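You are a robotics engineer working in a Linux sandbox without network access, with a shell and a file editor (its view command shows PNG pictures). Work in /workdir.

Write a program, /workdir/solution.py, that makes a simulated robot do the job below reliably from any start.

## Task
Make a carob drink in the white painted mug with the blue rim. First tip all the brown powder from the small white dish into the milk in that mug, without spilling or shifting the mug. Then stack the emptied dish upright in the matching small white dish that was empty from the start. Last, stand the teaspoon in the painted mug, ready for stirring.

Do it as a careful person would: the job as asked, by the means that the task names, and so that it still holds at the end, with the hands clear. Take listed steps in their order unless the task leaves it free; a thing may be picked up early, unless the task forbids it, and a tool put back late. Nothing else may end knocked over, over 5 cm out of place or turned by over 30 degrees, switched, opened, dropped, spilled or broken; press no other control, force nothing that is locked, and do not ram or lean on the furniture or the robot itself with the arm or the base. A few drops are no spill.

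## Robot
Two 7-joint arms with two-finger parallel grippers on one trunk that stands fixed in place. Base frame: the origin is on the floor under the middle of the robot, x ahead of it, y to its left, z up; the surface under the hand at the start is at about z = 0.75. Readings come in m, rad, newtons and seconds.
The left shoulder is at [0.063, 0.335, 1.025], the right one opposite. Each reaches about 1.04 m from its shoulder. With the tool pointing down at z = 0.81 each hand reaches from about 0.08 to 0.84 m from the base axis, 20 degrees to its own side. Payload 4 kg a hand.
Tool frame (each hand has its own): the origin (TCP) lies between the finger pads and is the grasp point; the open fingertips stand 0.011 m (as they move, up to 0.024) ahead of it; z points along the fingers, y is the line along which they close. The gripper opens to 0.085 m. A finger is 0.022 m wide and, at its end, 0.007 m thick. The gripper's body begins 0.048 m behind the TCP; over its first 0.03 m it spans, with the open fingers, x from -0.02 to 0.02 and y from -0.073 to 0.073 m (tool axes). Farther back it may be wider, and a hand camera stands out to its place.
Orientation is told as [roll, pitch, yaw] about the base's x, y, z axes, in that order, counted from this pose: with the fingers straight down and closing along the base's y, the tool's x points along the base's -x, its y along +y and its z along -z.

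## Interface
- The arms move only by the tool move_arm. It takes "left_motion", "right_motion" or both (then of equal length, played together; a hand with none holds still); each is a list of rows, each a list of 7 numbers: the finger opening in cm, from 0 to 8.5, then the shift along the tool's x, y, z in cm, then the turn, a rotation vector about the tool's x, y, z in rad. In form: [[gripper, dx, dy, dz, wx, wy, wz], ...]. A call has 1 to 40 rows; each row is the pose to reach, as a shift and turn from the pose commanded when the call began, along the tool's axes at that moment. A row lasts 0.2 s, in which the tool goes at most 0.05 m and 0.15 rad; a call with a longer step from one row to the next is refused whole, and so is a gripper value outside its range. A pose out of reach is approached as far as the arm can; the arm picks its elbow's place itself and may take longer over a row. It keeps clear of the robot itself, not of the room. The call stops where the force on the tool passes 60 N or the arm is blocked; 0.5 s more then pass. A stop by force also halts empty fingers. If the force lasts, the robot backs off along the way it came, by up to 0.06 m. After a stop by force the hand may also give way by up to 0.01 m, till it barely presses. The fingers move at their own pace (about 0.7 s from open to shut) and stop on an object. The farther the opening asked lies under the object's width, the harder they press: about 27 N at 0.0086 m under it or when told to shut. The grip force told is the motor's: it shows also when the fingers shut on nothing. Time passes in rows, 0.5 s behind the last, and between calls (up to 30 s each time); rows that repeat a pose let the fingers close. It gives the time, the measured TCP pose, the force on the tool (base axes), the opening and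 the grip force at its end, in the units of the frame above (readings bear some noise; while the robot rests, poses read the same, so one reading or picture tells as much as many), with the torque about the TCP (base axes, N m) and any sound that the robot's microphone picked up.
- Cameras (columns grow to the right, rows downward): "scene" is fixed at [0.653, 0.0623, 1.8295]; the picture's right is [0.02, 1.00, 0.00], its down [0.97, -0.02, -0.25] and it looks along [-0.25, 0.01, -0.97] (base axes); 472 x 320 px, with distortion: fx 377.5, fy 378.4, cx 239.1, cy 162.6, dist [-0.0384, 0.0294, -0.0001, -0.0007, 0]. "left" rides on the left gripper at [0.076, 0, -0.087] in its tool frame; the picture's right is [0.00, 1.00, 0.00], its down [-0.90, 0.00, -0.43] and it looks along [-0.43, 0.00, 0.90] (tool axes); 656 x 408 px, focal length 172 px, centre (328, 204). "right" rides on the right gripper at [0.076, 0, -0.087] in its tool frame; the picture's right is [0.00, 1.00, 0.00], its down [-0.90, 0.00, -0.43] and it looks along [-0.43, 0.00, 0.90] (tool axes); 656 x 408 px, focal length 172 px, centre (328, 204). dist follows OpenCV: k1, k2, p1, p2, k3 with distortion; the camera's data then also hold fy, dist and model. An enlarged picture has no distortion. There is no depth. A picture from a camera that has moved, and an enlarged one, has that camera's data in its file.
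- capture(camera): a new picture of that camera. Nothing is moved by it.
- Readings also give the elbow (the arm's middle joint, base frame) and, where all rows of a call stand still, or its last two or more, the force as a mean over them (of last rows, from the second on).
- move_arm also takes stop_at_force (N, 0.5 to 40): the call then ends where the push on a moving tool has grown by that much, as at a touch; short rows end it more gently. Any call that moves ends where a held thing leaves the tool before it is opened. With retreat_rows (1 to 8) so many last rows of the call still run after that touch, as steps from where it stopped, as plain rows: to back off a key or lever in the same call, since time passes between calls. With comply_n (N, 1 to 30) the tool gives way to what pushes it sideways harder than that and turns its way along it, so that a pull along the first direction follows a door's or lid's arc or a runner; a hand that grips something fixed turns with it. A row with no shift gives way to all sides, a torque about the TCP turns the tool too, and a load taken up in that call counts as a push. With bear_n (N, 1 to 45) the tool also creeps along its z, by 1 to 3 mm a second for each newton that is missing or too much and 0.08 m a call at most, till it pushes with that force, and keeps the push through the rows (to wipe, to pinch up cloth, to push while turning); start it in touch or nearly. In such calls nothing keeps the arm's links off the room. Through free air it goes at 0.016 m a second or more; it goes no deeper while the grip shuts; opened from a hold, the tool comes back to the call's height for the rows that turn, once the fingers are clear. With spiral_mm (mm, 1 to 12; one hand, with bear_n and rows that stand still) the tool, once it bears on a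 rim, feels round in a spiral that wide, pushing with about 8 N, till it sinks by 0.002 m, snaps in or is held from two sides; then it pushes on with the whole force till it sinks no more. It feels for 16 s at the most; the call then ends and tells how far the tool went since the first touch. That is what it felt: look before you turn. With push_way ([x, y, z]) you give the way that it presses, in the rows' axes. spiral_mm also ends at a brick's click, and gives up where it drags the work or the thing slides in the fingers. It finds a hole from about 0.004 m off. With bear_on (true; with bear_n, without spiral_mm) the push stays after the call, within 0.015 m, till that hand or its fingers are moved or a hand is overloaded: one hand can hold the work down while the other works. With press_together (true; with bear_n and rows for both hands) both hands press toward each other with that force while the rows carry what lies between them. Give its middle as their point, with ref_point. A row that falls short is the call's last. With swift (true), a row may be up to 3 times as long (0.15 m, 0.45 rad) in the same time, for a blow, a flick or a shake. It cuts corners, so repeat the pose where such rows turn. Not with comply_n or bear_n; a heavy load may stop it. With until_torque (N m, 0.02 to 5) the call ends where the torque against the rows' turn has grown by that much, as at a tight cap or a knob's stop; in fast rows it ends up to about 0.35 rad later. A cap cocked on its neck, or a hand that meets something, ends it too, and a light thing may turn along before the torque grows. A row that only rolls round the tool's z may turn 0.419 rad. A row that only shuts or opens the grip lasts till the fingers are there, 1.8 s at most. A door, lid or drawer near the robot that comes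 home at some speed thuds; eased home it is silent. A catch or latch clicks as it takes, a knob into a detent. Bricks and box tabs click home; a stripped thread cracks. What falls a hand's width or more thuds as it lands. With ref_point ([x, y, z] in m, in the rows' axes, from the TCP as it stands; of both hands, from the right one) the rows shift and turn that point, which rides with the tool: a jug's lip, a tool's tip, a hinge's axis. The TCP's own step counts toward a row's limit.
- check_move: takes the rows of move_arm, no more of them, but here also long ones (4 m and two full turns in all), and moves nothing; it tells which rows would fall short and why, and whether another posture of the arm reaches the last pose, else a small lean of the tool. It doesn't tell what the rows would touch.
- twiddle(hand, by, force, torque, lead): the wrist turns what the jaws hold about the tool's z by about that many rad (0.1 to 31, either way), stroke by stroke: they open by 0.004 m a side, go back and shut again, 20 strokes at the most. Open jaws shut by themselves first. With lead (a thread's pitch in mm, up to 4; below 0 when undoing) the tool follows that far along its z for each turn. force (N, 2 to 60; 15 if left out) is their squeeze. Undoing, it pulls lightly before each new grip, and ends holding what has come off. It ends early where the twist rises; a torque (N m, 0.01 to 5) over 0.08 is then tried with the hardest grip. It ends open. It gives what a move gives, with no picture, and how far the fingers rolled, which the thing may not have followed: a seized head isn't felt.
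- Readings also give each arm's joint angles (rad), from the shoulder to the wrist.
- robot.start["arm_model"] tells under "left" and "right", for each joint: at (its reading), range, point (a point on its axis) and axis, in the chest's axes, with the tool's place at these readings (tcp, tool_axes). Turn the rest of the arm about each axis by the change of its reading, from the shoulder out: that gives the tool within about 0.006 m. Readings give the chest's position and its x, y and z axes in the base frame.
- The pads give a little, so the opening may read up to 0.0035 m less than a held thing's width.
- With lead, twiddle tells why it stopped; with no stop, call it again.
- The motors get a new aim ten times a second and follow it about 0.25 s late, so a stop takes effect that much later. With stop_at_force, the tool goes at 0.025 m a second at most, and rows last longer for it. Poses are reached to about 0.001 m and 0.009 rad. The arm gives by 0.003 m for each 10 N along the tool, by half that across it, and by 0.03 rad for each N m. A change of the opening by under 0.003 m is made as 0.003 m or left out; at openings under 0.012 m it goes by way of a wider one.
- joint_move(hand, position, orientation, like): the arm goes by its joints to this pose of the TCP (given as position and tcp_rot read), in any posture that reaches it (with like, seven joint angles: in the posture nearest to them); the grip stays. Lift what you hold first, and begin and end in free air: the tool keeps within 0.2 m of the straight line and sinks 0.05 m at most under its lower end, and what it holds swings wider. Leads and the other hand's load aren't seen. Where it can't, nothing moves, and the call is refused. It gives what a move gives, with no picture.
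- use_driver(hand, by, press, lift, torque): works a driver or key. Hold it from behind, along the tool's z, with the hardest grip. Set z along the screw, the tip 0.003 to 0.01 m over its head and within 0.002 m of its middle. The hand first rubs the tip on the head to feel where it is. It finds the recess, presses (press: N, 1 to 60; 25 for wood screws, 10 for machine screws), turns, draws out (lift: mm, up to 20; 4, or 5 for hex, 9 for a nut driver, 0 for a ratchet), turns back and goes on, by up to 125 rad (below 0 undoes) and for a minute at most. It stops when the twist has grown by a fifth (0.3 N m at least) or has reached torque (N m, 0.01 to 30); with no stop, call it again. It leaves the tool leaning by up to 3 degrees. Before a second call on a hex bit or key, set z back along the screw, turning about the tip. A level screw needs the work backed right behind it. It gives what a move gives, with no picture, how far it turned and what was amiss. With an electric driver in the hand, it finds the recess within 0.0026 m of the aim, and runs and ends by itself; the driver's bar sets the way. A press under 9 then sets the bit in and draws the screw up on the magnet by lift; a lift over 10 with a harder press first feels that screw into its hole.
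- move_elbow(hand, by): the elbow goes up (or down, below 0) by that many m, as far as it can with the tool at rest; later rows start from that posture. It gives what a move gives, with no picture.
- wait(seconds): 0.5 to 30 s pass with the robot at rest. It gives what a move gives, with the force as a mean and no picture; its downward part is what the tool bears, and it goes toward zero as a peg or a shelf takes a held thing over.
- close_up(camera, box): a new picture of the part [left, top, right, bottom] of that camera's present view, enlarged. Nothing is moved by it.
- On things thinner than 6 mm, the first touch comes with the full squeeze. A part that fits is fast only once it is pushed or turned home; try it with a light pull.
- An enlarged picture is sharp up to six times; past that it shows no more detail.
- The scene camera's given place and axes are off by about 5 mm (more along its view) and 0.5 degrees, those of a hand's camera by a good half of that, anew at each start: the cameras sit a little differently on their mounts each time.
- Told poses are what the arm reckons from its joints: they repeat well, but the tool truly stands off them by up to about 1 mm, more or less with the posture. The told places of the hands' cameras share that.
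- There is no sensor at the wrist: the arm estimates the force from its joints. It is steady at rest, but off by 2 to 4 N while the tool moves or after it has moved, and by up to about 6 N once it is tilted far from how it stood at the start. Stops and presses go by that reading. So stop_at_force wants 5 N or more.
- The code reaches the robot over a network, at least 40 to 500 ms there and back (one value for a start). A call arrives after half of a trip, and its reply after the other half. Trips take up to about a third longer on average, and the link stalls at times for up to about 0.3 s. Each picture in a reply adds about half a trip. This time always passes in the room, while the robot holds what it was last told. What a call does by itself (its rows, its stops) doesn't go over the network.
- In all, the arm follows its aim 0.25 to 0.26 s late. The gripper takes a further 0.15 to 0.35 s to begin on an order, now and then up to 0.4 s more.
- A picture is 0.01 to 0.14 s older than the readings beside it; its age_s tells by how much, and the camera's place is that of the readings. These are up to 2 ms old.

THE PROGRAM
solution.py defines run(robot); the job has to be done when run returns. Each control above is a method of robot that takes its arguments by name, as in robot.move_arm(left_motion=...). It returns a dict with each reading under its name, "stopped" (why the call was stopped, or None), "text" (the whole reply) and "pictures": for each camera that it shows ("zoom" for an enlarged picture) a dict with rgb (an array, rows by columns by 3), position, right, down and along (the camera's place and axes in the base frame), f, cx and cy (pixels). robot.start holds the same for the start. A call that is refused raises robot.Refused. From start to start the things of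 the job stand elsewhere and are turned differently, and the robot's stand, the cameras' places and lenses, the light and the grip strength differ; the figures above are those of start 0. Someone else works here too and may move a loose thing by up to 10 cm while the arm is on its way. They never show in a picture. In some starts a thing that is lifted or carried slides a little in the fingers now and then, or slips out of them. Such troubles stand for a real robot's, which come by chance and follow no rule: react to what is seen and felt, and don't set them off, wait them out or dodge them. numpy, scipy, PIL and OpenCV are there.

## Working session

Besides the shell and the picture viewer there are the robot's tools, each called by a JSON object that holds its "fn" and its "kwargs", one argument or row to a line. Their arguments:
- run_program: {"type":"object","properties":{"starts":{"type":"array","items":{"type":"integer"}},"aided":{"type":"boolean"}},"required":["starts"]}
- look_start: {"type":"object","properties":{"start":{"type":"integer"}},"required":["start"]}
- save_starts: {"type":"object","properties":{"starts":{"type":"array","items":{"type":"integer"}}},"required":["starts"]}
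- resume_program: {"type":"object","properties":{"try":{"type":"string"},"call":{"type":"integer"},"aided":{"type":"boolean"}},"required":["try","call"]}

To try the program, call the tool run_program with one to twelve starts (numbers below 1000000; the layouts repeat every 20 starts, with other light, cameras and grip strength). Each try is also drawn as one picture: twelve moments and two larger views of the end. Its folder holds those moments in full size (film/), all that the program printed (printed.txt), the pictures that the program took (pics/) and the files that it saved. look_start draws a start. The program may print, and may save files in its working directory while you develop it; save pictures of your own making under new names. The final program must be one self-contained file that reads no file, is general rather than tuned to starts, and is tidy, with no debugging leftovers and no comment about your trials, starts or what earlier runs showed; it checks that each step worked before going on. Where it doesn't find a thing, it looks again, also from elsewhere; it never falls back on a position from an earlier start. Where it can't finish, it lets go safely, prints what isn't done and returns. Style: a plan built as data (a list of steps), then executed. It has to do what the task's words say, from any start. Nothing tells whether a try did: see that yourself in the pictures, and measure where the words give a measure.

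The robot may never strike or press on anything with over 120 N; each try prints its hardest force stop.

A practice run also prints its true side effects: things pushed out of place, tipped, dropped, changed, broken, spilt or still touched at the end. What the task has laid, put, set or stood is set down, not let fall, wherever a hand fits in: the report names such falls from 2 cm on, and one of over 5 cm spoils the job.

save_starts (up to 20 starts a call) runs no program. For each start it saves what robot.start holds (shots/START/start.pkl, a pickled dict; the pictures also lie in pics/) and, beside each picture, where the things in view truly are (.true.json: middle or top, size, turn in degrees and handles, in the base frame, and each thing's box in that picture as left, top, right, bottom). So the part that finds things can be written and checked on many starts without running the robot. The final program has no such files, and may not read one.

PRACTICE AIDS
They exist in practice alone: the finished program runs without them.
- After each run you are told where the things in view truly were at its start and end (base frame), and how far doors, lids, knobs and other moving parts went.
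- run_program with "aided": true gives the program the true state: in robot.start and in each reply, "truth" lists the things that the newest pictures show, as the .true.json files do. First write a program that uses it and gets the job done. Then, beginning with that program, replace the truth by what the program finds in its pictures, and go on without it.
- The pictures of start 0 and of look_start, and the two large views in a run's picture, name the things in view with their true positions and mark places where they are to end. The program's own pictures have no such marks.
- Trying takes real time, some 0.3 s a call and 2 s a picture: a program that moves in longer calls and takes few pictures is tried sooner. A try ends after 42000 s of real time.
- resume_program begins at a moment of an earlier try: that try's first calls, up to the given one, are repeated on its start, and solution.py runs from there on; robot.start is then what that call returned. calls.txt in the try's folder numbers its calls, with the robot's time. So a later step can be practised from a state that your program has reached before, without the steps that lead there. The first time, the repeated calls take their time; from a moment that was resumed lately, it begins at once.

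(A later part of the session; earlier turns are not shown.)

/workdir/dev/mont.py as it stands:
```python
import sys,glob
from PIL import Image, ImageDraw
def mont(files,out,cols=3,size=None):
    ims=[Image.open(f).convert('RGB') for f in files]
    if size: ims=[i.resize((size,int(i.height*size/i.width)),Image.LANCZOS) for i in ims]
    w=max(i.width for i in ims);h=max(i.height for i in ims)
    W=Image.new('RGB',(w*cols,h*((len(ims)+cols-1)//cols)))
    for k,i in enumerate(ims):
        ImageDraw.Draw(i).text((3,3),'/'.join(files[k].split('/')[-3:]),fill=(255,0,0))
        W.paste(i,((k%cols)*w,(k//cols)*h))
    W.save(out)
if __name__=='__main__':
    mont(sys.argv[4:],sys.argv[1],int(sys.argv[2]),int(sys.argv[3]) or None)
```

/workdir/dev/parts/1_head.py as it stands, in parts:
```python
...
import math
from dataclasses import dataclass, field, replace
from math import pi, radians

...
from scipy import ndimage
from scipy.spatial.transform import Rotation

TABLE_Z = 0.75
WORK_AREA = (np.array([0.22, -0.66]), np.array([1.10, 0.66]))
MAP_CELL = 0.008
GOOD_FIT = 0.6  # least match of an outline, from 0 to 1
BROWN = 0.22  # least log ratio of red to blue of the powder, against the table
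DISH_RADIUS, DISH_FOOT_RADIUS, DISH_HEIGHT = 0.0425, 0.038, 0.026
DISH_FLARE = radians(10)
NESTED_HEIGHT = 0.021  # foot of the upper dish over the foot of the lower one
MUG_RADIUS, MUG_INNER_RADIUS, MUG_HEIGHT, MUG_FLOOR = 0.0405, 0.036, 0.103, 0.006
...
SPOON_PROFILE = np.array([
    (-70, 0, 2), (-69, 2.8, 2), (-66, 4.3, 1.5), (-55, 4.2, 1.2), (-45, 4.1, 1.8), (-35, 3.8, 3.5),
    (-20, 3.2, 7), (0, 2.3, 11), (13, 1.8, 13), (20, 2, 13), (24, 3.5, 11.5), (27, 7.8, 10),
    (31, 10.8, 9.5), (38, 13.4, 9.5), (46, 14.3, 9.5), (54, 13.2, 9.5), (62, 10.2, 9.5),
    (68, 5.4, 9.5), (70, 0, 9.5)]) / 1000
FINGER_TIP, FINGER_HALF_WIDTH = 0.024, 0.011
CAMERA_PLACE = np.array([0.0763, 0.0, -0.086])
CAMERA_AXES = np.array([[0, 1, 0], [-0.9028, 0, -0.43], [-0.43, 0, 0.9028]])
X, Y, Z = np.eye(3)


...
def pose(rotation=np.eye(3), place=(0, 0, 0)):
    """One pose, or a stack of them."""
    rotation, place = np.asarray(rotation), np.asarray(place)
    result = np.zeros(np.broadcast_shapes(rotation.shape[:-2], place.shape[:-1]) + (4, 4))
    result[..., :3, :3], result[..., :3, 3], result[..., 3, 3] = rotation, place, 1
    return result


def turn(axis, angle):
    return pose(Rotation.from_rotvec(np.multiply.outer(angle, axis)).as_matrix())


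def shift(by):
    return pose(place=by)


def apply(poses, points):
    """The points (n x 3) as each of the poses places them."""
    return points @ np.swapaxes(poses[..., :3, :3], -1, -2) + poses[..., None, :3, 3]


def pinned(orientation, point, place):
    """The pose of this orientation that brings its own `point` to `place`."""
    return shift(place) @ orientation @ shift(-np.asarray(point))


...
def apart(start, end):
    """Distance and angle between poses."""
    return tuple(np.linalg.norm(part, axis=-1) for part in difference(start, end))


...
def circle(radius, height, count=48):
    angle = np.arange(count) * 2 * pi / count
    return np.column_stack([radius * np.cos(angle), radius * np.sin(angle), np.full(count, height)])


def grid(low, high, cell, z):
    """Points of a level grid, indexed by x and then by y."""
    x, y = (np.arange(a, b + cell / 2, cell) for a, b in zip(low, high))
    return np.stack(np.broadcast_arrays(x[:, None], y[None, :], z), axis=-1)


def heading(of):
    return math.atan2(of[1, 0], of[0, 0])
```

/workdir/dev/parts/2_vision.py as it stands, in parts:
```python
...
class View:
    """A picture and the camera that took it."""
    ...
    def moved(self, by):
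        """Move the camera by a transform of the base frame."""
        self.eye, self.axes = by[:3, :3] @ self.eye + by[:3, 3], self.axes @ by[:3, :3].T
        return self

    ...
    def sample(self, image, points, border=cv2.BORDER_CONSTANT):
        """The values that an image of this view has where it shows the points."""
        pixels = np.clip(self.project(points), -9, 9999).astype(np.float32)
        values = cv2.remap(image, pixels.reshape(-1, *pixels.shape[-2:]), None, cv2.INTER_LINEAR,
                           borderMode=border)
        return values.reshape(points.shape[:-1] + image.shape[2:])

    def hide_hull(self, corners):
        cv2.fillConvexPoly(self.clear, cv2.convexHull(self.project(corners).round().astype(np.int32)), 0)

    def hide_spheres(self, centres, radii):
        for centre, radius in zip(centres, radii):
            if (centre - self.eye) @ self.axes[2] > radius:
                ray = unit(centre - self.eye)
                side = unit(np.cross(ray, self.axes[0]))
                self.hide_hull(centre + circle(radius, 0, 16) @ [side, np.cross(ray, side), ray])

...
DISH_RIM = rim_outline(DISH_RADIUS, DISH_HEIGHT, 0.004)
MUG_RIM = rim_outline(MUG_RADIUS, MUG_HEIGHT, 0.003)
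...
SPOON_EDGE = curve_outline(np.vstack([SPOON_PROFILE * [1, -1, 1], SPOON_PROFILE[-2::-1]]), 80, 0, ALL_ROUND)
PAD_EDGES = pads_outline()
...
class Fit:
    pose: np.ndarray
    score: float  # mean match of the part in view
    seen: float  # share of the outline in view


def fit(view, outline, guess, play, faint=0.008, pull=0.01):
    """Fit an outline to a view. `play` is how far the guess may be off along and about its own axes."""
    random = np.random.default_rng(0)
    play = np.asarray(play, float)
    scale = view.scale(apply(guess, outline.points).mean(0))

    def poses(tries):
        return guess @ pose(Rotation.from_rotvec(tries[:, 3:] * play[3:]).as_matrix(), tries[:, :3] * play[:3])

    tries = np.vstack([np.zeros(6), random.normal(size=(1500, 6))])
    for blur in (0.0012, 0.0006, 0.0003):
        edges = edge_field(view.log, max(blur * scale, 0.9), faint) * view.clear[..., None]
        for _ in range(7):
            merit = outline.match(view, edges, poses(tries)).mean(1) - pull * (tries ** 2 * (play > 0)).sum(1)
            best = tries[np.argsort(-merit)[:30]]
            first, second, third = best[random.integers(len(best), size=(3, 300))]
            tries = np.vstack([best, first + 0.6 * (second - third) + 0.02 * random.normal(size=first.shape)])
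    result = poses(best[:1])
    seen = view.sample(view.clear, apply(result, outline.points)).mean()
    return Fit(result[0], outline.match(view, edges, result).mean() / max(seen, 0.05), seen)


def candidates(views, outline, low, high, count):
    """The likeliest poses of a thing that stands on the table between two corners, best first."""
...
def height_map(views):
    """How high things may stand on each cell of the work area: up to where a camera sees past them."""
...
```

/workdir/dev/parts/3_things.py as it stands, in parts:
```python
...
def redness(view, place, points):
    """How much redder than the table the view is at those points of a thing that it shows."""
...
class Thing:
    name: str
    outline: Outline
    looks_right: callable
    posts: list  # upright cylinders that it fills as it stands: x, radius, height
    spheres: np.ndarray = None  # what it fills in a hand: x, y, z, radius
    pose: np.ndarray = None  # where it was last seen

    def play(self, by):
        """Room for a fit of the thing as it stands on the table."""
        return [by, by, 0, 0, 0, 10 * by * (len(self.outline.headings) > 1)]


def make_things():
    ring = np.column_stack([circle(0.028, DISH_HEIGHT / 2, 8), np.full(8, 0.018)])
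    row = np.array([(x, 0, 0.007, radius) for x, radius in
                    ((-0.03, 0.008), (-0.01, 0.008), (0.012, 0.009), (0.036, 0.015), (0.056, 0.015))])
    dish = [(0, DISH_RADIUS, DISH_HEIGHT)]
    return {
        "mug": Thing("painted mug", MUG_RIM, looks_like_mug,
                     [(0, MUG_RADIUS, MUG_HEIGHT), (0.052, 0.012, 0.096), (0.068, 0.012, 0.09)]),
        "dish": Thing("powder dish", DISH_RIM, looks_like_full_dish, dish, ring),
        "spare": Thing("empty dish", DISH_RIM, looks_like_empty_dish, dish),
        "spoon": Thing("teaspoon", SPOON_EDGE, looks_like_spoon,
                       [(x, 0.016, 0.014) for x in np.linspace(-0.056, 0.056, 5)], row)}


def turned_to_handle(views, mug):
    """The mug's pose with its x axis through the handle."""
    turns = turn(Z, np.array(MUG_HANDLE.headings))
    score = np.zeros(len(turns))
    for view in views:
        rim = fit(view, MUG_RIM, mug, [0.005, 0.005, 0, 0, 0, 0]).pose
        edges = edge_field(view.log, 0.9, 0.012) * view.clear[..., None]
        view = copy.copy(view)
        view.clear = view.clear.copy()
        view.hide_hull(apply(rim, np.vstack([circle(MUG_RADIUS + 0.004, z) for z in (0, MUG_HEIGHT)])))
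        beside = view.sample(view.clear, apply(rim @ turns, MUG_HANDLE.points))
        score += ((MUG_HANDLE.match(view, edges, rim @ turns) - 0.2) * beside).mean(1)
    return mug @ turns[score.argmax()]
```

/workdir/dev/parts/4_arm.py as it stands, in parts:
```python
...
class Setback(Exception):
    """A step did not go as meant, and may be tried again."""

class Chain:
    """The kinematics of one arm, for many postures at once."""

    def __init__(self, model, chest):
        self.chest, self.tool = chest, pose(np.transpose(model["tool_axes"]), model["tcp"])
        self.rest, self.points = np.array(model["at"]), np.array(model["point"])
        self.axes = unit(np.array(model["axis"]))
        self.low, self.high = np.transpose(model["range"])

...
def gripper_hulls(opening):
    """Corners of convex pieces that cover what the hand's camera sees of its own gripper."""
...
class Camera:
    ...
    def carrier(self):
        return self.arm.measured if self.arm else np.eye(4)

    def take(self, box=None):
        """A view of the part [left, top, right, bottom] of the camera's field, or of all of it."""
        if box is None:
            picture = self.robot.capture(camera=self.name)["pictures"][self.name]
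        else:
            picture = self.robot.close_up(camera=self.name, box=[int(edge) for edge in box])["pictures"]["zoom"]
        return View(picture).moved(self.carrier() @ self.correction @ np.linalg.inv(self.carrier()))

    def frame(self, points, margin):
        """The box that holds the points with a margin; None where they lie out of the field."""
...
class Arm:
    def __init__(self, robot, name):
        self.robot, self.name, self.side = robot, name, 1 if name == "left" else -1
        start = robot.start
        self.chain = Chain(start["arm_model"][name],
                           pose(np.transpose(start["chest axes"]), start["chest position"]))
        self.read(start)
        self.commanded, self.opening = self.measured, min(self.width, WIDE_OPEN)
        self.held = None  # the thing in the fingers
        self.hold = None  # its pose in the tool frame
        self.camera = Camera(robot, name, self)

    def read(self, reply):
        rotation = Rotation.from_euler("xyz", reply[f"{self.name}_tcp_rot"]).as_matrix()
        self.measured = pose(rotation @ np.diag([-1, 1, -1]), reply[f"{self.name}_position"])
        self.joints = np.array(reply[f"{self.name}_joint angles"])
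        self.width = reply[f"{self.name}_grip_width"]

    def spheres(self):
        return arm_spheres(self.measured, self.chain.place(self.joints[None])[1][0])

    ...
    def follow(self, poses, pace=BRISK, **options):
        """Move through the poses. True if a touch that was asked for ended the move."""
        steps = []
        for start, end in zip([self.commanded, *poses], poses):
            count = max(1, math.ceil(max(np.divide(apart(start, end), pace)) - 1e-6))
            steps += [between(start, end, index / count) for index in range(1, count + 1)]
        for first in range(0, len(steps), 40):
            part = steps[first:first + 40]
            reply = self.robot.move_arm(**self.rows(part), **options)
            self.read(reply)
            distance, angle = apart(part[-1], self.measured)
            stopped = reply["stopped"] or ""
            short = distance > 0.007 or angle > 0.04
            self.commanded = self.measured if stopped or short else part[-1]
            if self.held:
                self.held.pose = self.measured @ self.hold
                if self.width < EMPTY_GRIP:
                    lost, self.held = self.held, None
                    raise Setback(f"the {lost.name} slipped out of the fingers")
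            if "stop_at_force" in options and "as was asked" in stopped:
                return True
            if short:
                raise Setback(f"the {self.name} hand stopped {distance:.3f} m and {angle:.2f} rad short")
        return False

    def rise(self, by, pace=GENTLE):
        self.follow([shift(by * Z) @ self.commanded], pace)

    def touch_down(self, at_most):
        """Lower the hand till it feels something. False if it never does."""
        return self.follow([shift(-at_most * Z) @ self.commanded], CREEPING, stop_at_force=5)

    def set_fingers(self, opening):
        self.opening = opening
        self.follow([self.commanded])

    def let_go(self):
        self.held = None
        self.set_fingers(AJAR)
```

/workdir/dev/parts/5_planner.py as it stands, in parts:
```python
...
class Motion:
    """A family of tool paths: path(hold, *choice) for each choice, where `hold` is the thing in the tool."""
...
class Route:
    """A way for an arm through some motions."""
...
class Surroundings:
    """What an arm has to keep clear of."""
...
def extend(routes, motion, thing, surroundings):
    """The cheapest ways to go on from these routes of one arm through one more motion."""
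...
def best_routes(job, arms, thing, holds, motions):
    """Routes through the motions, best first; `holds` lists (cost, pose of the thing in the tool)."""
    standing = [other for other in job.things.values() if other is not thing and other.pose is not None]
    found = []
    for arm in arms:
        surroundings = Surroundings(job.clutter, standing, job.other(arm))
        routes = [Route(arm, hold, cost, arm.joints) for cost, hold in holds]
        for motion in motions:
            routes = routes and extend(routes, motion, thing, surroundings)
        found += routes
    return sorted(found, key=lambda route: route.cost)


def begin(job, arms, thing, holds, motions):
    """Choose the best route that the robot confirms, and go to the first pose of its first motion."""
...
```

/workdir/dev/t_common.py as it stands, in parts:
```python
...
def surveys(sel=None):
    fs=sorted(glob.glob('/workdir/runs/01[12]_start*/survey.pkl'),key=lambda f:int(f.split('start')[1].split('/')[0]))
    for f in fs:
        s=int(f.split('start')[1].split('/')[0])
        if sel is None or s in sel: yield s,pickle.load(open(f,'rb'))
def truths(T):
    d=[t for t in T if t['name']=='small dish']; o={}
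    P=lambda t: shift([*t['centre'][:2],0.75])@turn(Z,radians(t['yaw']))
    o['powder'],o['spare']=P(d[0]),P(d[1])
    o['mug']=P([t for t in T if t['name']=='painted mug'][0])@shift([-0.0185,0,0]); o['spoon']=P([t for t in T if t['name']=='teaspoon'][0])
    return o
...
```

```bash
cd /workdir; python3 - <<'E'
import re
p='dev/parts/4_arm.py'; s=open(p).read()
s=s.replace("        self.commanded, self.opening = self.measured, min(self.width, WIDE_OPEN)\n","        self.opening = min(self.width, WIDE_OPEN)\n")
s=s.replace('''            distance, angle = apart(part[-1], self.measured)
            stopped = reply["stopped"] or ""
            short = distance > 0.007 or angle > 0.04
            self.commanded = self.measured if stopped or short else part[-1]
''','')
s=s.replace('''            if "stop_at_force" in options and "as was asked" in stopped:
                return True
            if short:
''','''            if reply["stopped"] and "stop_at_force" in options:
                return True
            distance, angle = apart(part[-1], self.measured)
            if distance > 0.012 or angle > 0.05:
''')
s=s.replace('.commanded','.pose').replace('.measured','.pose'); open(p,'w').write(s)
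p='dev/parts/5_planner.py'; s=open(p).read(); s=s.replace('.commanded','.pose'); open(p,'w').write(s)
p='dev/parts/2_vision.py'; s=open(p).read()
s=s.replace('''def fit(view, outline, guess, play, faint=0.008, pull=0.01):
    """Fit an outline to a view. `play` is how far the guess may be off along and about its own axes."""
''','''def fit(view, outline, guess, play, pivot=None, faint=0.008, pull=0.01):
    """Fit an outline to a view. `play` is how far the guess may be off along and about the pivot's axes."""
    pivot = guess if pivot is None else pivot
''').replace('''        return guess @ pose(Rotation.from_rotvec(tries[:, 3:] * play[3:]).as_matrix(), tries[:, :3] * play[:3])
''','''        offsets = pose(Rotation.from_rotvec(tries[:, 3:] * play[3:]).as_matrix(), tries[:, :3] * play[:3])
        return pivot @ offsets @ (np.linalg.inv(pivot) @ guess)
'''); open(p,'w').write(s)
p='dev/parts/3_things.py'; s=open(p).read()
s=s.replace("    pose: np.ndarray = None  # where it was last seen\n","    pose: np.ndarray = None  # where it was last seen\n    home: np.ndarray = None  # where it was last picked up\n"); open(p,'w').write(s)
p='dev/parts/1_head.py'; s=open(p).read()
s=s.replace("from dataclasses import dataclass, field, replace\n","from collections import Counter\nfrom dataclasses import dataclass, replace\nfrom functools import partial\n").replace("from scipy.spatial.transform","from scipy.spatial.distance import cdist\nfrom scipy.spatial.transform")
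s=s.replace("X, Y, Z = np.eye(3)\n",'''# Spheres that cover the hand with its jaws ajar, the two finger pads first: x, y, z, radius.
HAND = np.array([(0, side * y, z, radius) for y, z, radius in
                 ((10, 11, 12), (20, -18, 18), (36, -40, 18), (50, -66, 18), (28, -85, 26)) for side in (1, -1)]
                + [(0, 0, -50, 22), (0, 0, -100, 40), (0, 0, -140, 46), (0, 0, -190, 50), (0, 0, -250, 50),
                   (0, 0, -310, 65), (82, 0, -100, 20), (55, 0, -105, 16)]) / 1000
WIDE_OPEN, AJAR, EMPTY_GRIP = 0.085, 0.022, 0.0015

# Paces, as the shift and the turn of one row.
BRISK, CARRYING, GENTLE = (0.04, 0.12), (0.025, 0.09), (0.012, 0.07)
POURING, CREEPING = (0.01, 0.044), (0.0008, 0.02)
CARRY_HEIGHT = 0.13  # of a carried thing over the table, clear of the mug
BEAM = 14  # routes that the planner follows up
X, Y, Z = np.eye(3)
''')
open(p,'w').write(s)
E
cat > dev/parts/6_job.py <<'E'
# ---------------------------------------------------------------------------- keeping track

class Job:
    """The robot's arms and cameras, and what they have found out about the table."""

    def __init__(self, robot):
        self.robot = robot
        self.arms = [Arm(robot, "left"), Arm(robot, "right")]
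        self.cameras = [arm.camera for arm in self.arms] + [Camera(robot, "scene")]
        self.things = make_things()
        self.mug, self.spare, self.dish, self.spoon = self.things
        self.clutter = np.full((1, 1, 1), np.inf)  # distance from each cell to anything else on the table

    def other(self, arm):
        return self.arms[arm is self.arms[0]]

    def holder(self, thing):
        return next((arm for arm in self.arms if arm.held is thing), None)

    def look(self, camera, box=None, showing=None):
        """A view in which the arms and what they hold, other than `showing`, are marked as in the way."""
        view = camera.take(box)
        for arm in self.arms:
            if arm is camera.arm:
                for corners in gripper_hulls(arm.width):
                    view.hide_hull(apply(arm.pose, corners))
            else:
                view.hide_spheres(*arm.spheres())
            if arm.held not in (None, showing):
                view.hide_spheres(apply(arm.held.pose, arm.held.spheres[:, :3]), arm.held.spheres[:, 3])
        return view

    def look_at(self, camera, thing, place, margin=0.035):
        return self.look(camera, camera.frame(apply(place, thing.outline.points), margin), thing)

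    def examine(self, camera, thing, guess, play):
        """The thing's pose if a close-up shows it near the guess, else None."""
        view = self.look_at(camera, thing, guess)
        found = fit(view, thing.outline, guess, play)
        return found.pose if found.good() and thing.looks_right(view, found.pose) else None

    def find(self, thing, views):
        """Search the views for a thing and confirm it in a close-up. True if it is found."""
        guesses = candidates(list(views.values()), thing.outline, *WORK_AREA, count=8)
        if thing.pose is not None:
            guesses.sort(key=lambda guess: math.dist(guess[:2, 3], thing.pose[:2, 3]))
        taken = [other.pose for other in self.things[:self.things.index(thing)]
                 if other.pose is not None and not self.holder(other)]
        for guess in guesses:
            if any(math.dist(guess[:2, 3], other[:2, 3]) < 0.045 for other in taken):
                continue
            fits = {camera: fit(view, thing.outline, guess, thing.play(0.005)) for camera, view in views.items()}
            witnesses = sorted((camera for camera in fits if fits[camera].seen > 0.5),
                               key=lambda camera: -fits[camera].score)[:2]
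            if any(fits[camera].score < 0.85 * GOOD_FIT for camera in witnesses):
                continue
            for camera in sorted(witnesses, key=lambda camera: camera.arm is None):
                place = self.examine(camera, thing, fits[camera].pose, thing.play(0.003))
                if place is not None:
                    thing.pose = turned_to_handle(views.values(), place) if thing is self.mug else place
                    return True
        return False

    def map_clutter(self, views):
        heights, cells = height_map(views), grid(*WORK_AREA, MAP_CELL, TABLE_Z)
        for thing in self.things:
            for x, radius, _ in thing.posts:
                offset = cells[..., :2] - (thing.pose @ [x, 0, 0, 1])[:2]
                heights[np.linalg.norm(offset, axis=-1) < radius + 0.018] = 0
        free = np.arange(0, 0.4, MAP_CELL) >= heights[..., None]
        self.clutter = ndimage.distance_transform_edt(free) * MAP_CELL

    def confirm(self, arm, thing):
        """Pin a thing down with the hand's camera. It is a setback if the thing has been moved."""
        place = self.examine(arm.camera, thing, thing.pose, thing.play(0.006))
        if place is None or apart(place, thing.pose)[0] > 0.02:
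            raise Moved(thing)
        thing.pose = place

    def check_hold(self, arm):
        """Measure how the held thing sits in the fingers, in which it may have slid."""
        thing = arm.held
        view = self.look_at(arm.camera, thing, thing.pose, margin=0.02)
        for slack in (1, 3):
            found = fit(view, thing.outline, thing.pose, np.multiply([.002, .001, .002, .02, .05, .02], slack),
                        pivot=arm.pose @ shift(0.018 * Z), pull=0.004)
            if found.good():
                thing.pose, arm.hold = found.pose, np.linalg.inv(arm.pose) @ found.pose
                return
        raise Setback(f"the {thing.name} is not seen in the fingers")


E
cat > dev/parts/7_motions.py <<'E'
# ---------------------------------------------------------------------------- the motions

FINGERS_DOWN = turn(X, pi)  # with the hand's camera toward +x
BEARINGS = np.radians(np.arange(0, 360, 15))
LOOKOUTS = [(0.38, 0.42, 1.10, 30, 48), (0.44, 0.30, 1.16, 15, 36), (0.50, 0.48, 1.12, 55, 42)]
POUR_TILTS = np.radians([0, 40, 70, 110, 150])


def raised(poses, by):
    return shift(by * Z) @ poses


def parking(arm, lookout):
    """To a pose (x, y, z, degrees inward, degrees of lean) out of the way that overlooks the table."""
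    x, y, z, inward, lean = lookout
    tool = shift([x, arm.side * y, z]) @ turn(Z, -arm.side * radians(inward)) @ turn(Y, -radians(lean)) @ FINGERS_DOWN
    return Motion(lambda hold, higher: [shift(np.multiply.outer(higher, Z)) @ tool], ([0, 0.05],),
                  lambda higher: 40 * higher)


def dish_holds():
    """Pinches of the dish's wall by a hand that leans along the rim, so that it need not tip far."""
    height = 0.0105
    radius = DISH_RADIUS - (DISH_HEIGHT - height) * math.tan(DISH_FLARE) - 0.0031
    return [(abs(lean - 45) / 12, np.linalg.inv(pinned(
        turn(X, -side * DISH_FLARE) @ turn(Y, -radians(lean)) @ FINGERS_DOWN,
        (-FINGER_HALF_WIDTH, 0, FINGER_TIP), (0, side * radius, height))))
        for lean in (32, 45, 57) for side in (1, -1)]


def spoon_holds():
    """Pinches of the handle's end with a corner of the fingertips on the table, the camera facing the bowl."""
    return [(abs(lean - 8) / 12, np.linalg.inv(pinned(
        turn(Y, -radians(lean)) @ FINGERS_DOWN,
        (-np.sign(lean) * FINGER_HALF_WIDTH, 0, FINGER_TIP), (-0.056 - 0.005 * np.sign(lean), 0, 0))))
        for lean in (-30, -18, -6, 6, 20)]


def fetching(thing, place):
    """Straight down to the thing at place(), and up again."""
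    def path(hold, bearing):
        grasp = place() @ turn(Z, bearing) @ np.linalg.inv(hold)
        return [raised(grasp, CARRY_HEIGHT), grasp, raised(grasp, CARRY_HEIGHT)]
    return Motion(path, (BEARINGS if thing.is_round() else [0],))


def tipped_dish(tilt):
    """The dish tipped toward +x, with its lip as low over the middle of the mug's rim as is safe."""
    dish, gap = pinned(turn(Y, tilt), (DISH_RADIUS - 0.003, 0, DISH_HEIGHT), (-0.008, 0, 0)), 0.007
    wall = apply(dish, np.vstack(np.linspace(circle(DISH_FOOT_RADIUS, 0, 90), circle(DISH_RADIUS, DISH_HEIGHT, 90), 9)))
    inside = np.maximum(MUG_INNER_RADIUS - np.hypot(wall[:, 0], wall[:, 1]), 0)
    near = inside < gap
    return raised(dish, MUG_HEIGHT + (np.sqrt(gap ** 2 - inside[near] ** 2) - wall[near, 2]).max(initial=0))


def pouring_pose(mug, hold, bearing, lip, tilt):
    """`bearing` is the way that the powder runs; `lip` is how far round the rim it leaves, away from the grip."""
    side = np.sign(np.linalg.inv(hold)[1, 3])
    return shift(mug.pose[:3, 3]) @ turn(Z, bearing) @ tipped_dish(tilt) @ turn(Z, side * lip) @ np.linalg.inv(hold)


def pouring(mug):
    def path(hold, bearing, lip):
        there = [pouring_pose(mug, hold, bearing, lip, tilt) for tilt in POUR_TILTS]
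        return [raised(there[0], 0.02), *there[1:], *there[-2:0:-1], raised(there[0], 0.02)]
    return Motion(path, (BEARINGS, np.radians([40, 65, 90])), lambda bearing, lip: 0.5 * lip, mug)


def stacking(spare):
    """Down beside the lower dish, where the hand's camera sees past the upper one, then across and in."""
    def path(hold, bearing):
        side = np.sign(np.linalg.inv(hold)[1, 3])
        offsets = [(-0.065, -0.055 * side, CARRY_HEIGHT), (-0.035, -0.03 * side, DISH_HEIGHT + 0.014),
                   (0, 0, DISH_HEIGHT + 0.008), (0, 0, NESTED_HEIGHT), (0, 0, 0.06), (0, 0, CARRY_HEIGHT)]
        return [shift(spare.pose[:3, 3]) @ turn(Z, bearing) @ shift(by) @ np.linalg.inv(hold) for by in offsets]
    return Motion(path, (BEARINGS,), target=spare)


def standing(mug):
    """The spoon swings upright over the mug and sinks in; the hand then draws back and up."""
    def path(hold, bearing, pitch):
        def tool(slope, height):
            spoon = pinned(turn(Y, slope), SPOON_PROFILE[-1], (0.017, 0, height))
            return shift(mug.pose[:3, 3]) @ turn(Z, bearing) @ spoon @ np.linalg.inv(hold)
        back = raised(tool(pitch, MUG_FLOOR), 0.01) @ shift(-0.045 * Z)
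        return [tool(radians(40), MUG_HEIGHT + 0.03), tool(pitch, MUG_HEIGHT + 0.015),
                tool(pitch, MUG_HEIGHT - 0.015), tool(pitch, MUG_FLOOR), back, raised(back, 0.1)]
    return Motion(path, (BEARINGS, np.radians([70, 75, 82])), lambda bearing, pitch: 8 * abs(pitch - radians(73)), mug)


E
cat > dev/parts/8_steps.py <<'E'
# ---------------------------------------------------------------------------- the steps

def calibrate(job):
    """Find how each hand's camera sits on its mount, from where it sees the finger pads."""
    for arm in job.arms:
        if arm.width < WIDE_OPEN - 0.001:
            arm.set_fingers(WIDE_OPEN)
        camera = arm.pose @ shift(CAMERA_PLACE)
        view = arm.camera.take(arm.camera.frame(apply(camera, PAD_EDGES.points), 0.008))
        found = fit(view, PAD_EDGES, camera, [.0025, .0025, .003, .003, .003, .003], faint=0.03, pull=0.002)
        if found.score > 0.75:
            arm.camera.correction = shift(CAMERA_PLACE) @ np.linalg.inv(found.pose) @ arm.pose


def park(job, lookout=LOOKOUTS[0]):
    """Take the empty hands up and away from the things."""
    for arm in job.arms:
        motion = parking(arm, lookout)
        if not arm.held and max(apart(arm.pose, motion.path(None, 0)[0])) > 0.06:
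            arm.rise_clear()
            begin(job, [arm], None, [(0, np.eye(4))], [motion])


def survey(job, wanted=None):
    """Find things, from other lookouts if need be, and map what else stands on the table."""
    missing = list(wanted or job.things)
    for lookout in LOOKOUTS:
        park(job, lookout)
        views = {camera: job.look(camera, OVERVIEW if camera.arm and not camera.arm.held else None)
                 for camera in job.cameras}
        missing = [thing for thing in missing if not job.find(thing, views)]
        if not missing:
            if not any(arm.held for arm in job.arms):
                job.map_clutter(list(views.values()))
            return park(job)
    raise Setback(f"the {missing[0].name} is not to be seen")


def grip_and_lift(job, arm, thing, hold, widths):
    arm.set_fingers(0)
    if not widths[0] < arm.width < widths[1]:
        arm.let_go()
        raise Setback(f"the fingers missed the {thing.name}")
    arm.held, arm.hold, thing.home = thing, hold, thing.pose
    arm.rise(0.015)
    job.check_hold(arm)
    arm.rise_clear()


def close_in(job, thing, holds, later):
    """Bring the best hand just over a thing, watching it. Gives the arm, the hold and the pose to grip at."""
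    motion = fetching(thing, lambda: thing.pose)
    arm, hold, choice = begin(job, job.arms, thing, holds, [motion, *later])
    job.confirm(arm, thing)
    arm.follow([raised(motion.path(hold, *choice)[1], 0.028)], CARRYING)
    job.confirm(arm, thing)
    return arm, hold, motion.path(hold, *choice)[1]


def take_dish(job):
    arm, hold, grasp = close_in(job, job.dish, dish_holds(), [pouring(job.mug), stacking(job.spare)])
    arm.follow([grasp], GENTLE)
    grip_and_lift(job, arm, job.dish, hold, (0.003, 0.012))


def take_spoon(job):
    arm, hold, grasp = close_in(job, job.spoon, spoon_holds(), [standing(job.mug)])
    arm.follow([raised(grasp, 0.004)], GENTLE)
    if not arm.touch_down(0.014):
        raise Setback("the fingers did not meet the table")
    arm.rise(0.0003)
    grip_and_lift(job, arm, job.spoon, hold, (0.005, 0.013))


def powder_left(job, arm):
    """The area of powder that the hand's camera sees in the dish that it holds."""
    view = job.look_at(arm.camera, job.dish, job.dish.pose, margin=0.005)
    mouth = grid([-0.04] * 2, [0.04] * 2, 0.0005, DISH_HEIGHT)
    inside = (np.hypot(mouth[..., 0], mouth[..., 1]) < 0.04) & (view.sample(view.clear, apply(job.dish.pose, mouth)) > 0.99)
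    colour = view.sample(view.redness(job.mug.pose[:3, 3]), apply(job.dish.pose, mouth))[inside]
    return (colour > np.percentile(colour, 30) + BROWN).sum() * 0.0005 ** 2


def pour(job):
    arm = job.holder(job.dish)
    job.check_hold(arm)
    _, _, choice = begin(job, [arm], job.dish, [(0, arm.hold)], [pouring(job.mug), stacking(job.spare)])

    def tip_to(tilt, pace):
        now = math.acos(np.clip(job.dish.pose[2, 2], -1, 1))
        tilts = np.linspace(now, tilt, 2 + int(abs(tilt - now) / (0.95 * pace[1])))[1:]
        arm.follow([pouring_pose(job.mug, arm.hold, *choice, each) for each in tilts], pace)

    try:
        for tilt in POUR_TILTS[1:3]:
            job.check_hold(arm)
            tip_to(tilt, GENTLE)
            job.confirm(arm, job.mug)
        for _ in range(3):
            tip_to(POUR_TILTS[-1], POURING)
            job.robot.wait(seconds=1)
            if powder_left(job, arm) < SPECK:
                break
            tip_to(POUR_TILTS[3], CARRYING)
        else:
            raise Setback("powder clings to the dish")
        job.dish.looks_right = white_rim
    finally:
        if arm.held:
            tip_to(0, CARRYING)
    arm.rise_clear()


def stack(job):
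    arm, motion = job.holder(job.dish), stacking(job.spare)
    _, _, choice = begin(job, [arm], job.dish, [(0, arm.hold)], [motion])
    for stage in (1, 2):
        job.check_hold(arm)
        job.confirm(arm, job.spare)
        arm.follow([motion.path(arm.hold, *choice)[stage]], CARRYING)
    if not arm.touch_down(0.021):
        raise Moved(job.spare)
    arm.let_go()
    arm.rise(0.04)
    nested = raised(job.spare.pose, NESTED_HEIGHT)
    seen = job.examine(arm.camera, job.dish, nested, [.004, .004, .002, .04, .04, 0])
    if seen is None:
        raise Setback("the dish did not stay on the other one")
    job.dish.pose = seen
    if math.dist(seen[:2, 3], nested[:2, 3]) > 0.007 or seen[2, 2] < math.cos(radians(6)):
        raise Setback("the dish sits askew in the other one")


def stand_spoon(job):
    arm, motion = job.holder(job.spoon), standing(job.mug)
    _, _, choice = begin(job, [arm], job.spoon, [(0, arm.hold)], [motion])
    job.check_hold(arm)
    job.confirm(arm, job.mug)
    arm.follow(motion.path(arm.hold, *choice)[1:3], GENTLE)
    job.confirm(arm, job.mug)
    *_, bottom, back, clear = motion.path(arm.hold, *choice)
    arm.follow([raised(bottom, 0.012)], GENTLE)
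    arm.touch_down(0.018)
    arm.let_go()
    arm.follow([back, clear], GENTLE)


@dataclass
class Step:
    what: str
    action: callable
    needs: callable = None  # the step that puts the right thing in a hand, should the hands be empty


PLAN = [
    Step("calibrate the hand cameras", calibrate),
    Step("find the mug, the dishes and the teaspoon", survey),
    Step("pick up the dish of powder", take_dish),
    Step("tip the powder into the mug", pour, needs=take_dish),
    Step("stack the emptied dish in the other one", stack, needs=take_dish),
    Step("clear the hands from the dishes", park),
    Step("pick up the teaspoon", take_spoon),
    Step("stand the teaspoon in the mug", stand_spoon, needs=take_spoon),
    Step("clear the hands from the mug", park),
]


def recover(job, setback):
    """Get clear, and look for whatever may no longer be where it was."""
    for arm in job.arms:
        arm.rise_clear()
    if isinstance(setback, Moved):
        survey(job, [setback.thing])


def run(robot):
    job = Job(robot)
    for number, step in enumerate(PLAN):
        setback = None
        for _ in range(ATTEMPTS):
            try:
                if setback:
                    recover(job, setback)
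                if step.needs and not any(arm.held for arm in job.arms):
                    step.needs(job)
                step.action(job)
                break
            except (Setback, robot.Refused) as error:
                setback = error
                print(f"{step.what}: {error}")
        else:
            print("Not done: " + "; ".join(step.what for step in PLAN[number:]))
            return
E
python3 - <<'E'
p='/workdir/dev/parts/3_things.py'; s=open(p).read()
a=s.index('    def play(self'); b=s.index('def make_things')
s=s[:a]+'''    def is_round(self):
        return len(self.outline.headings) == 1

    def play(self, by):
        """Room for a fit of the thing as it stands on the table."""
        return [by, by, 0, 0, 0, 0 if self.is_round() else 10 * by]


'''+s[b:]
a=s.index('    return {\n        "mug"'); b=s.index('def turned_to_handle')
s=s[:a]+'''    mug = [(0, MUG_RADIUS, MUG_HEIGHT), (0.052, 0.012, 0.096), (0.068, 0.012, 0.09)]
    spoon = [(x, 0.016, 0.014) for x in np.linspace(-0.056, 0.056, 5)]
    return [Thing("painted mug", MUG_RIM, looks_like_mug, mug),
            Thing("empty dish", DISH_RIM, looks_like_empty_dish, dish),
            Thing("powder dish", DISH_RIM, looks_like_full_dish, dish, ring),
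            Thing("teaspoon", SPOON_EDGE, looks_like_spoon, spoon, row)]


'''+s[b:]
open(p,'w').write(s)
p='/workdir/dev/parts/2_vision.py'; s=open(p).read()
s=s.replace("    seen: float  # share of the outline in view\n","    seen: float  # share of the outline in view\n\n    def good(self):\n        return self.seen > 0.3 and self.score > GOOD_FIT\n"); open(p,'w').write(s)
p='/workdir/dev/parts/5_planner.py'; s=open(p).read()
s=s.replace("standing = [other for other in job.things.values() if","others = [other for other in job.things if").replace("job.clutter, standing,","job.clutter, others,"); open(p,'w').write(s)
p='/workdir/dev/parts/4_arm.py'; s=open(p).read()
s=s.replace('''class Chain:''','''class Moved(Setback):
    """A thing has to be looked for again."""

    def __init__(self, thing, how="is no longer where it was"):
        super().__init__(f"the {thing.name} {how}")
        self.thing = thing


class Chain:''').replace('''raise Setback(f"the {lost.name} slipped out of the fingers")''','''raise Moved(lost, "slipped out of the fingers")''')
s=s.replace('''    def touch_down''','''    def rise_clear(self):
        """Go straight up till the fingertips and what they hold are at carrying height."""
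        lowest = apply(self.held.pose, self.held.spheres[:, :3])[:, 2].min() - 0.01 if self.held else np.inf
        lack = TABLE_Z + CARRY_HEIGHT - min(lowest, self.pose[2, 3] - FINGER_TIP)
        if lack > 0.005:
            self.rise(lack, CARRYING)

    def touch_down''')
open(p,'w').write(s)
p='/workdir/dev/parts/1_head.py'; s=open(p).read()
s=s.replace("BEAM = 14","ATTEMPTS = 5  # at each step\nSPECK = 2e-6  # an area of powder too small to be a crumb\nOVERVIEW = (128, 10, 528, 259)  # the part of a hand camera's field that lies ahead of the gripper\nBEAM = 14"); open(p,'w').write(s)
E
cat > dev/t_plan.py <<'E'
exec(open('/workdir/dev/t_common.py').read())
class Fake:
    def __init__(s,d): s.start=dict(d['state'],arm_model=d['arm_model'],pictures={k:d[k] for k in('left','right','scene')})
def make_job(d):
    T=truths(d['truth']); job=Job(Fake(d))
    job.mug.pose,job.spare.pose,job.dish.pose,job.spoon.pose=T['mug'],shift(T['spare'][:3,3]),shift(T['powder'][:3,3]),T['spoon']
    job.map_clutter([View(d[k]) for k in ('scene','left_wide','right_wide')]); return job
def describe(R,holds):
    if not R: return 'NONE'
    r=R[0]; return f'{r.arm.name} hold{[i for i,h in enumerate(holds) if h[1] is r.hold][0]} cost {r.cost:.1f} '+' '.join(str(np.degrees(c).round().astype(int)) for c,_ in r.legs)
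if __name__=='__main__':
  for s,d in surveys([int(a) for a in sys.argv[1:]]):
    job=make_job(d); t=time.time(); H=dish_holds()
    R=best_routes(job,job.arms,job.dish,H,[fetching(job.dish,lambda:job.dish.pose),pouring(job.mug),stacking(job.spare)])
    line=f'{s:2d} dish {describe(R,H)} {time.time()-t:.0f}s'; t=time.time(); H=spoon_holds(); job.dish.pose=raised(job.spare.pose,NESTED_HEIGHT)
    R=best_routes(job,job.arms,job.spoon,H,[fetching(job.spoon,lambda:job.spoon.pose),standing(job.mug)])
    print(line,f'| spoon {describe(R,H)} {time.time()-t:.0f}s',flush=True)
E
cat > dev/par.sh <<'E'
#!/bin/sh
export OMP_NUM_THREADS=1 OPENBLAS_NUM_THREADS=1
python3 $1 0 1 2 3 4 5 6 7 8 9 > /tmp/a.txt 2>&1 &
python3 $1 10 11 12 13 14 15 16 17 18 19 > /tmp/b.txt 2>&1; wait; cat /tmp/a.txt /tmp/b.txt
E
chmod +x dev/par.sh; dev/par.sh dev/t_plan.py
```

```text
 0 dish right hold5 cost 4.6 [75] [120  40] [75] 3s | spoon left hold4 cost 3.0 [0] [225  75] 1s
 1 dish right hold5 cost 7.5 [90] [120  40] [60] 2s | spoon right hold4 cost 2.1 [0] [135  75] 0s
 2 dish right hold5 cost 15.9 [60] [120  40] [45] 2s | spoon right hold4 cost 2.2 [0] [150  75] 0s
 3 dish right hold5 cost 5.9 [75] [105  40] [90] 3s | spoon right hold3 cost 6.7 [0] [285  75] 0s
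 4 dish left hold4 cost 3.9 [300] [240  40] [315] 3s | spoon right hold3 cost 2.9 [0] [300  75] 0s
 5 dish right hold5 cost 7.0 [135] [135  40] [45] 3s | spoon right hold3 cost 2.8 [0] [300  75] 0s
 6 dish left hold4 cost 3.8 [300] [240  40] [300] 2s | spoon right hold4 cost 2.3 [0] [135  75] 1s
 7 dish right hold5 cost 5.6 [105] [135  40] [75] 3s | spoon right hold3 cost 8.3 [0] [210  70] 0s
 8 dish left hold4 cost 3.8 [240] [225  40] [285] 3s | spoon left hold4 cost 2.8 [0] [210  75] 0s
 9 dish left hold4 cost 3.9 [300] [255  40] [330] 2s | spoon left hold3 cost 2.6 [0] [225  75] 1s
10 dish NONE 2s | spoon right hold1 cost 14.0 [0] [135  75] 0s
11 dish left hold4 cost 13.1 [270] [225  40] [15] 3s | spoon left hold3 cost 5.6 [0] [165  75] 1s
12 dish right hold5 cost 4.4 [75] [105  40] [75] 2s | spoon NONE 0s
13 dish right hold5 cost 4.5 [75] [135  40] [60] 3s | spoon right hold4 cost 2.1 [0] [150  75] 0s
14 dish right hold5 cost 6.5 [105] [120  40] [60] 3s | spoon right hold3 cost 2.7 [0] [135  75] 1s
15 dish NONE 2s | spoon right hold3 cost 2.7 [0] [285  75] 0s
16 dish right hold5 cost 5.0 [90] [120  40] [90] 2s | spoon right hold3 cost 2.3 [0] [135  75] 0s
17 dish right hold5 cost 40.5 [75] [135  40] [75] 2s | spoon right hold2 cost 4.2 [0] [300  75] 0s
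18 dish left hold5 cost 331.0 [270] [60 40] [285] 2s | spoon right hold3 cost 8.8 [0] [240  75] 0s
19 dish right hold5 cost 12.4 [90] [120  40] [345] 2s | spoon right hold2 cost 13.9 [0] [225  70] 0s
```

```bash
cd /workdir; cat > /tmp/dbg.py <<'E'
__name__='x'
import sys,types; sys.modules['x']=types.ModuleType('x')
exec(open('/workdir/dev/t_plan.py').read())
for s,d in surveys([4,10,12,15,17,18]):
    job=make_job(d); print('==',s,[(t.name[:5],t.pose[:2,3].round(3).tolist(),round(math.degrees(heading(t.pose)))) for t in job.things])
    if s==12: thing,H,M=job.spoon,spoon_holds(),[fetching(job.spoon,lambda:job.spoon.pose),standing(job.mug)]
    else: thing,H,M=job.dish,dish_holds(),[fetching(job.dish,lambda:job.dish.pose),pouring(job.mug),stacking(job.spare)]
    for arm in job.arms:
        S=Surroundings(job.clutter,[t for t in job.things if t is not thing],job.other(arm)); R=[Route(arm,h,c,arm.joints) for c,h in H]
        for m in M:
            R=R and extend(R,m,thing,S); print('  ',arm.name,len(R),describe(R,H),R[0].joints.round(2) if R else '')
E
python3 /tmp/dbg.py
```

```text
== 4 [('paint', [0.523, 0.071], -83), ('empty', [0.813, 0.105], 0), ('powde', [0.637, 0.214], 0), ('teasp', [0.59, -0.258], -19)]
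   left 14 left hold2 cost 0.5 [300] [-0.35  0.8  -0.22  1.44 -0.81  0.96  1.68]
   left 6 left hold4 cost 3.7 [300] [240  40] [-0.38  0.86 -0.42  1.6  -0.88  0.98  2.  ]
   left 14 left hold4 cost 3.9 [300] [240  40] [315] [-0.16  1.01 -0.26  1.18 -1.12  0.63  1.61]
   right 14 right hold3 cost 1.0 [75] [ 0.39  1.08 -0.22  0.81 -0.61  0.89  1.08]
   right 7 right hold5 cost 4.0 [90] [135  40] [-0.04  1.01 -0.43  1.23 -0.75  1.08  1.78]
   right 14 right hold5 cost 4.3 [90] [135  40] [60] [ 0.18  1.23 -0.19  0.64 -0.87  0.82  1.23]
== 10 [('paint', [0.766, -0.106], 169), ('empty', [0.742, 0.165], 0), ('powde', [0.58, -0.037], 0), ('teasp', [0.795, -0.218], 161)]
   left 14 left hold2 cost 0.6 [270] [ 0.14  0.94 -0.18  1.12 -0.73  1.14  1.59]
   left 0 NONE 
   left 0 NONE 
   right 14 right hold2 cost 0.7 [135] [ 0.23  0.97  0.26  1.06 -0.86  1.67  2.56]
   right 0 NONE 
   right 0 NONE 
== 12 [('paint', [0.532, -0.167], -158), ('empty', [0.597, 0.308], 0), ('powde', [0.663, -0.001], 0), ('teasp', [0.693, -0.299], -180)]
   left 0 NONE 
   left 0 NONE 
   right 1 right hold0 cost 8.0 [0] [-0.02  0.69 -0.13  1.47  0.26  0.47  2.88]
   right 0 NONE 
== 15 [('paint', [0.504, -0.012], 174), ('empty', [0.935, 0.261], 0), ('powde', [0.676, 0.425], 0), ('teasp', [0.685, -0.111], 37)]
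   left 14 left hold3 cost 0.7 [330] [ 0.17  0.64  0.76  1.98 -1.73  0.9   2.35]
   left 0 NONE 
   left 0 NONE 
   right 8 right hold5 cost 3.1 [60] [ 0.78  1.36  0.36  0.33 -1.07  0.66  0.68]
   right 14 right hold5 cost 5.5 [60] [120  40] [-0.14  0.79 -0.2   1.69 -1.13  1.    2.12]
   right 0 NONE 
== 17 [('paint', [0.567, 0.162], -98), ('empty', [0.697, 0.119], 0), ('powde', [0.683, 0.243], 0), ('teasp', [0.718, -0.276], -145)]
   left 14 left hold2 cost 1.0 [285] [-0.19  1.04  0.13  0.88 -0.9   1.47  1.71]
   left 3 left hold4 cost 5.6 [285] [255  40] [-0.36  0.78 -0.05  1.69 -1.17  1.11  2.16]
   left 3 left hold4 cost 126.2 [285] [255  40] [270] [-0.1   1.28 -0.05  0.51 -0.93  1.61  1.65]
   right 13 right hold0 cost 4.2 [30] [ 0.9   1.25 -0.08  0.28  0.46  1.17 -0.42]
   right 2 right hold5 cost 39.8 [75] [135  40] [ 0.32  1.11  0.08  0.9  -1.14  1.3   1.71]
   right 6 right hold5 cost 40.5 [75] [135  40] [75] [ 0.3   1.09  0.12  0.94 -1.27  1.06  1.61]
== 18 [('paint', [0.681, 0.163], 105), ('empty', [0.811, 0.202], 0), ('powde', [0.597, 0.036], 0), ('teasp', [0.601, -0.159], -164)]
   left 14 left hold3 cost 1.2 [255] [-0.41  0.99 -0.98  1.52 -0.03  0.79  1.7 ]
   left 2 left hold5 cost 122.1 [270] [60 40] [ 0.27  1.08 -0.98  1.57 -1.27 -1.61  1.12]
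   left 2 left hold5 cost 331.0 [270] [60 40] [285] [-0.52  1.17 -0.83  1.09 -0.32  0.84  1.8 ]
   right 14 right hold2 cost 0.6 [135] [ 0.14  1.06 -0.25  0.87 -0.53  1.53  2.24]
   right 0 NONE 
   right 0 NONE 
```

```bash
cd /workdir; ls runs/005_start0/pics runs/006_start0/pics | grep png | tr '\n' ' '; R=runs/005_start0/pics; python3 dev/mont.py pics/m_pour.png 3 500 $(ls $R/*.png | tail -6)
```

```text
023_scene.png 029_zoom.png 035_zoom.png 038_zoom.png 040_zoom.png 042_zoom.png 045_zoom.png 047_zoom.png 049_zoom.png 052_zoom.png 054_zoom.png 056_zoom.png 057_zoom.png 062_scene.png 063_zoom.png 071_zoom.png 072_zoom.png 074_zoom.png 077_zoom.png 079_zoom.png 081_zoom.png 084_zoom.png 086_zoom.png 088_zoom.png 089_right.png 091_left.png 092_zoom.png 
```

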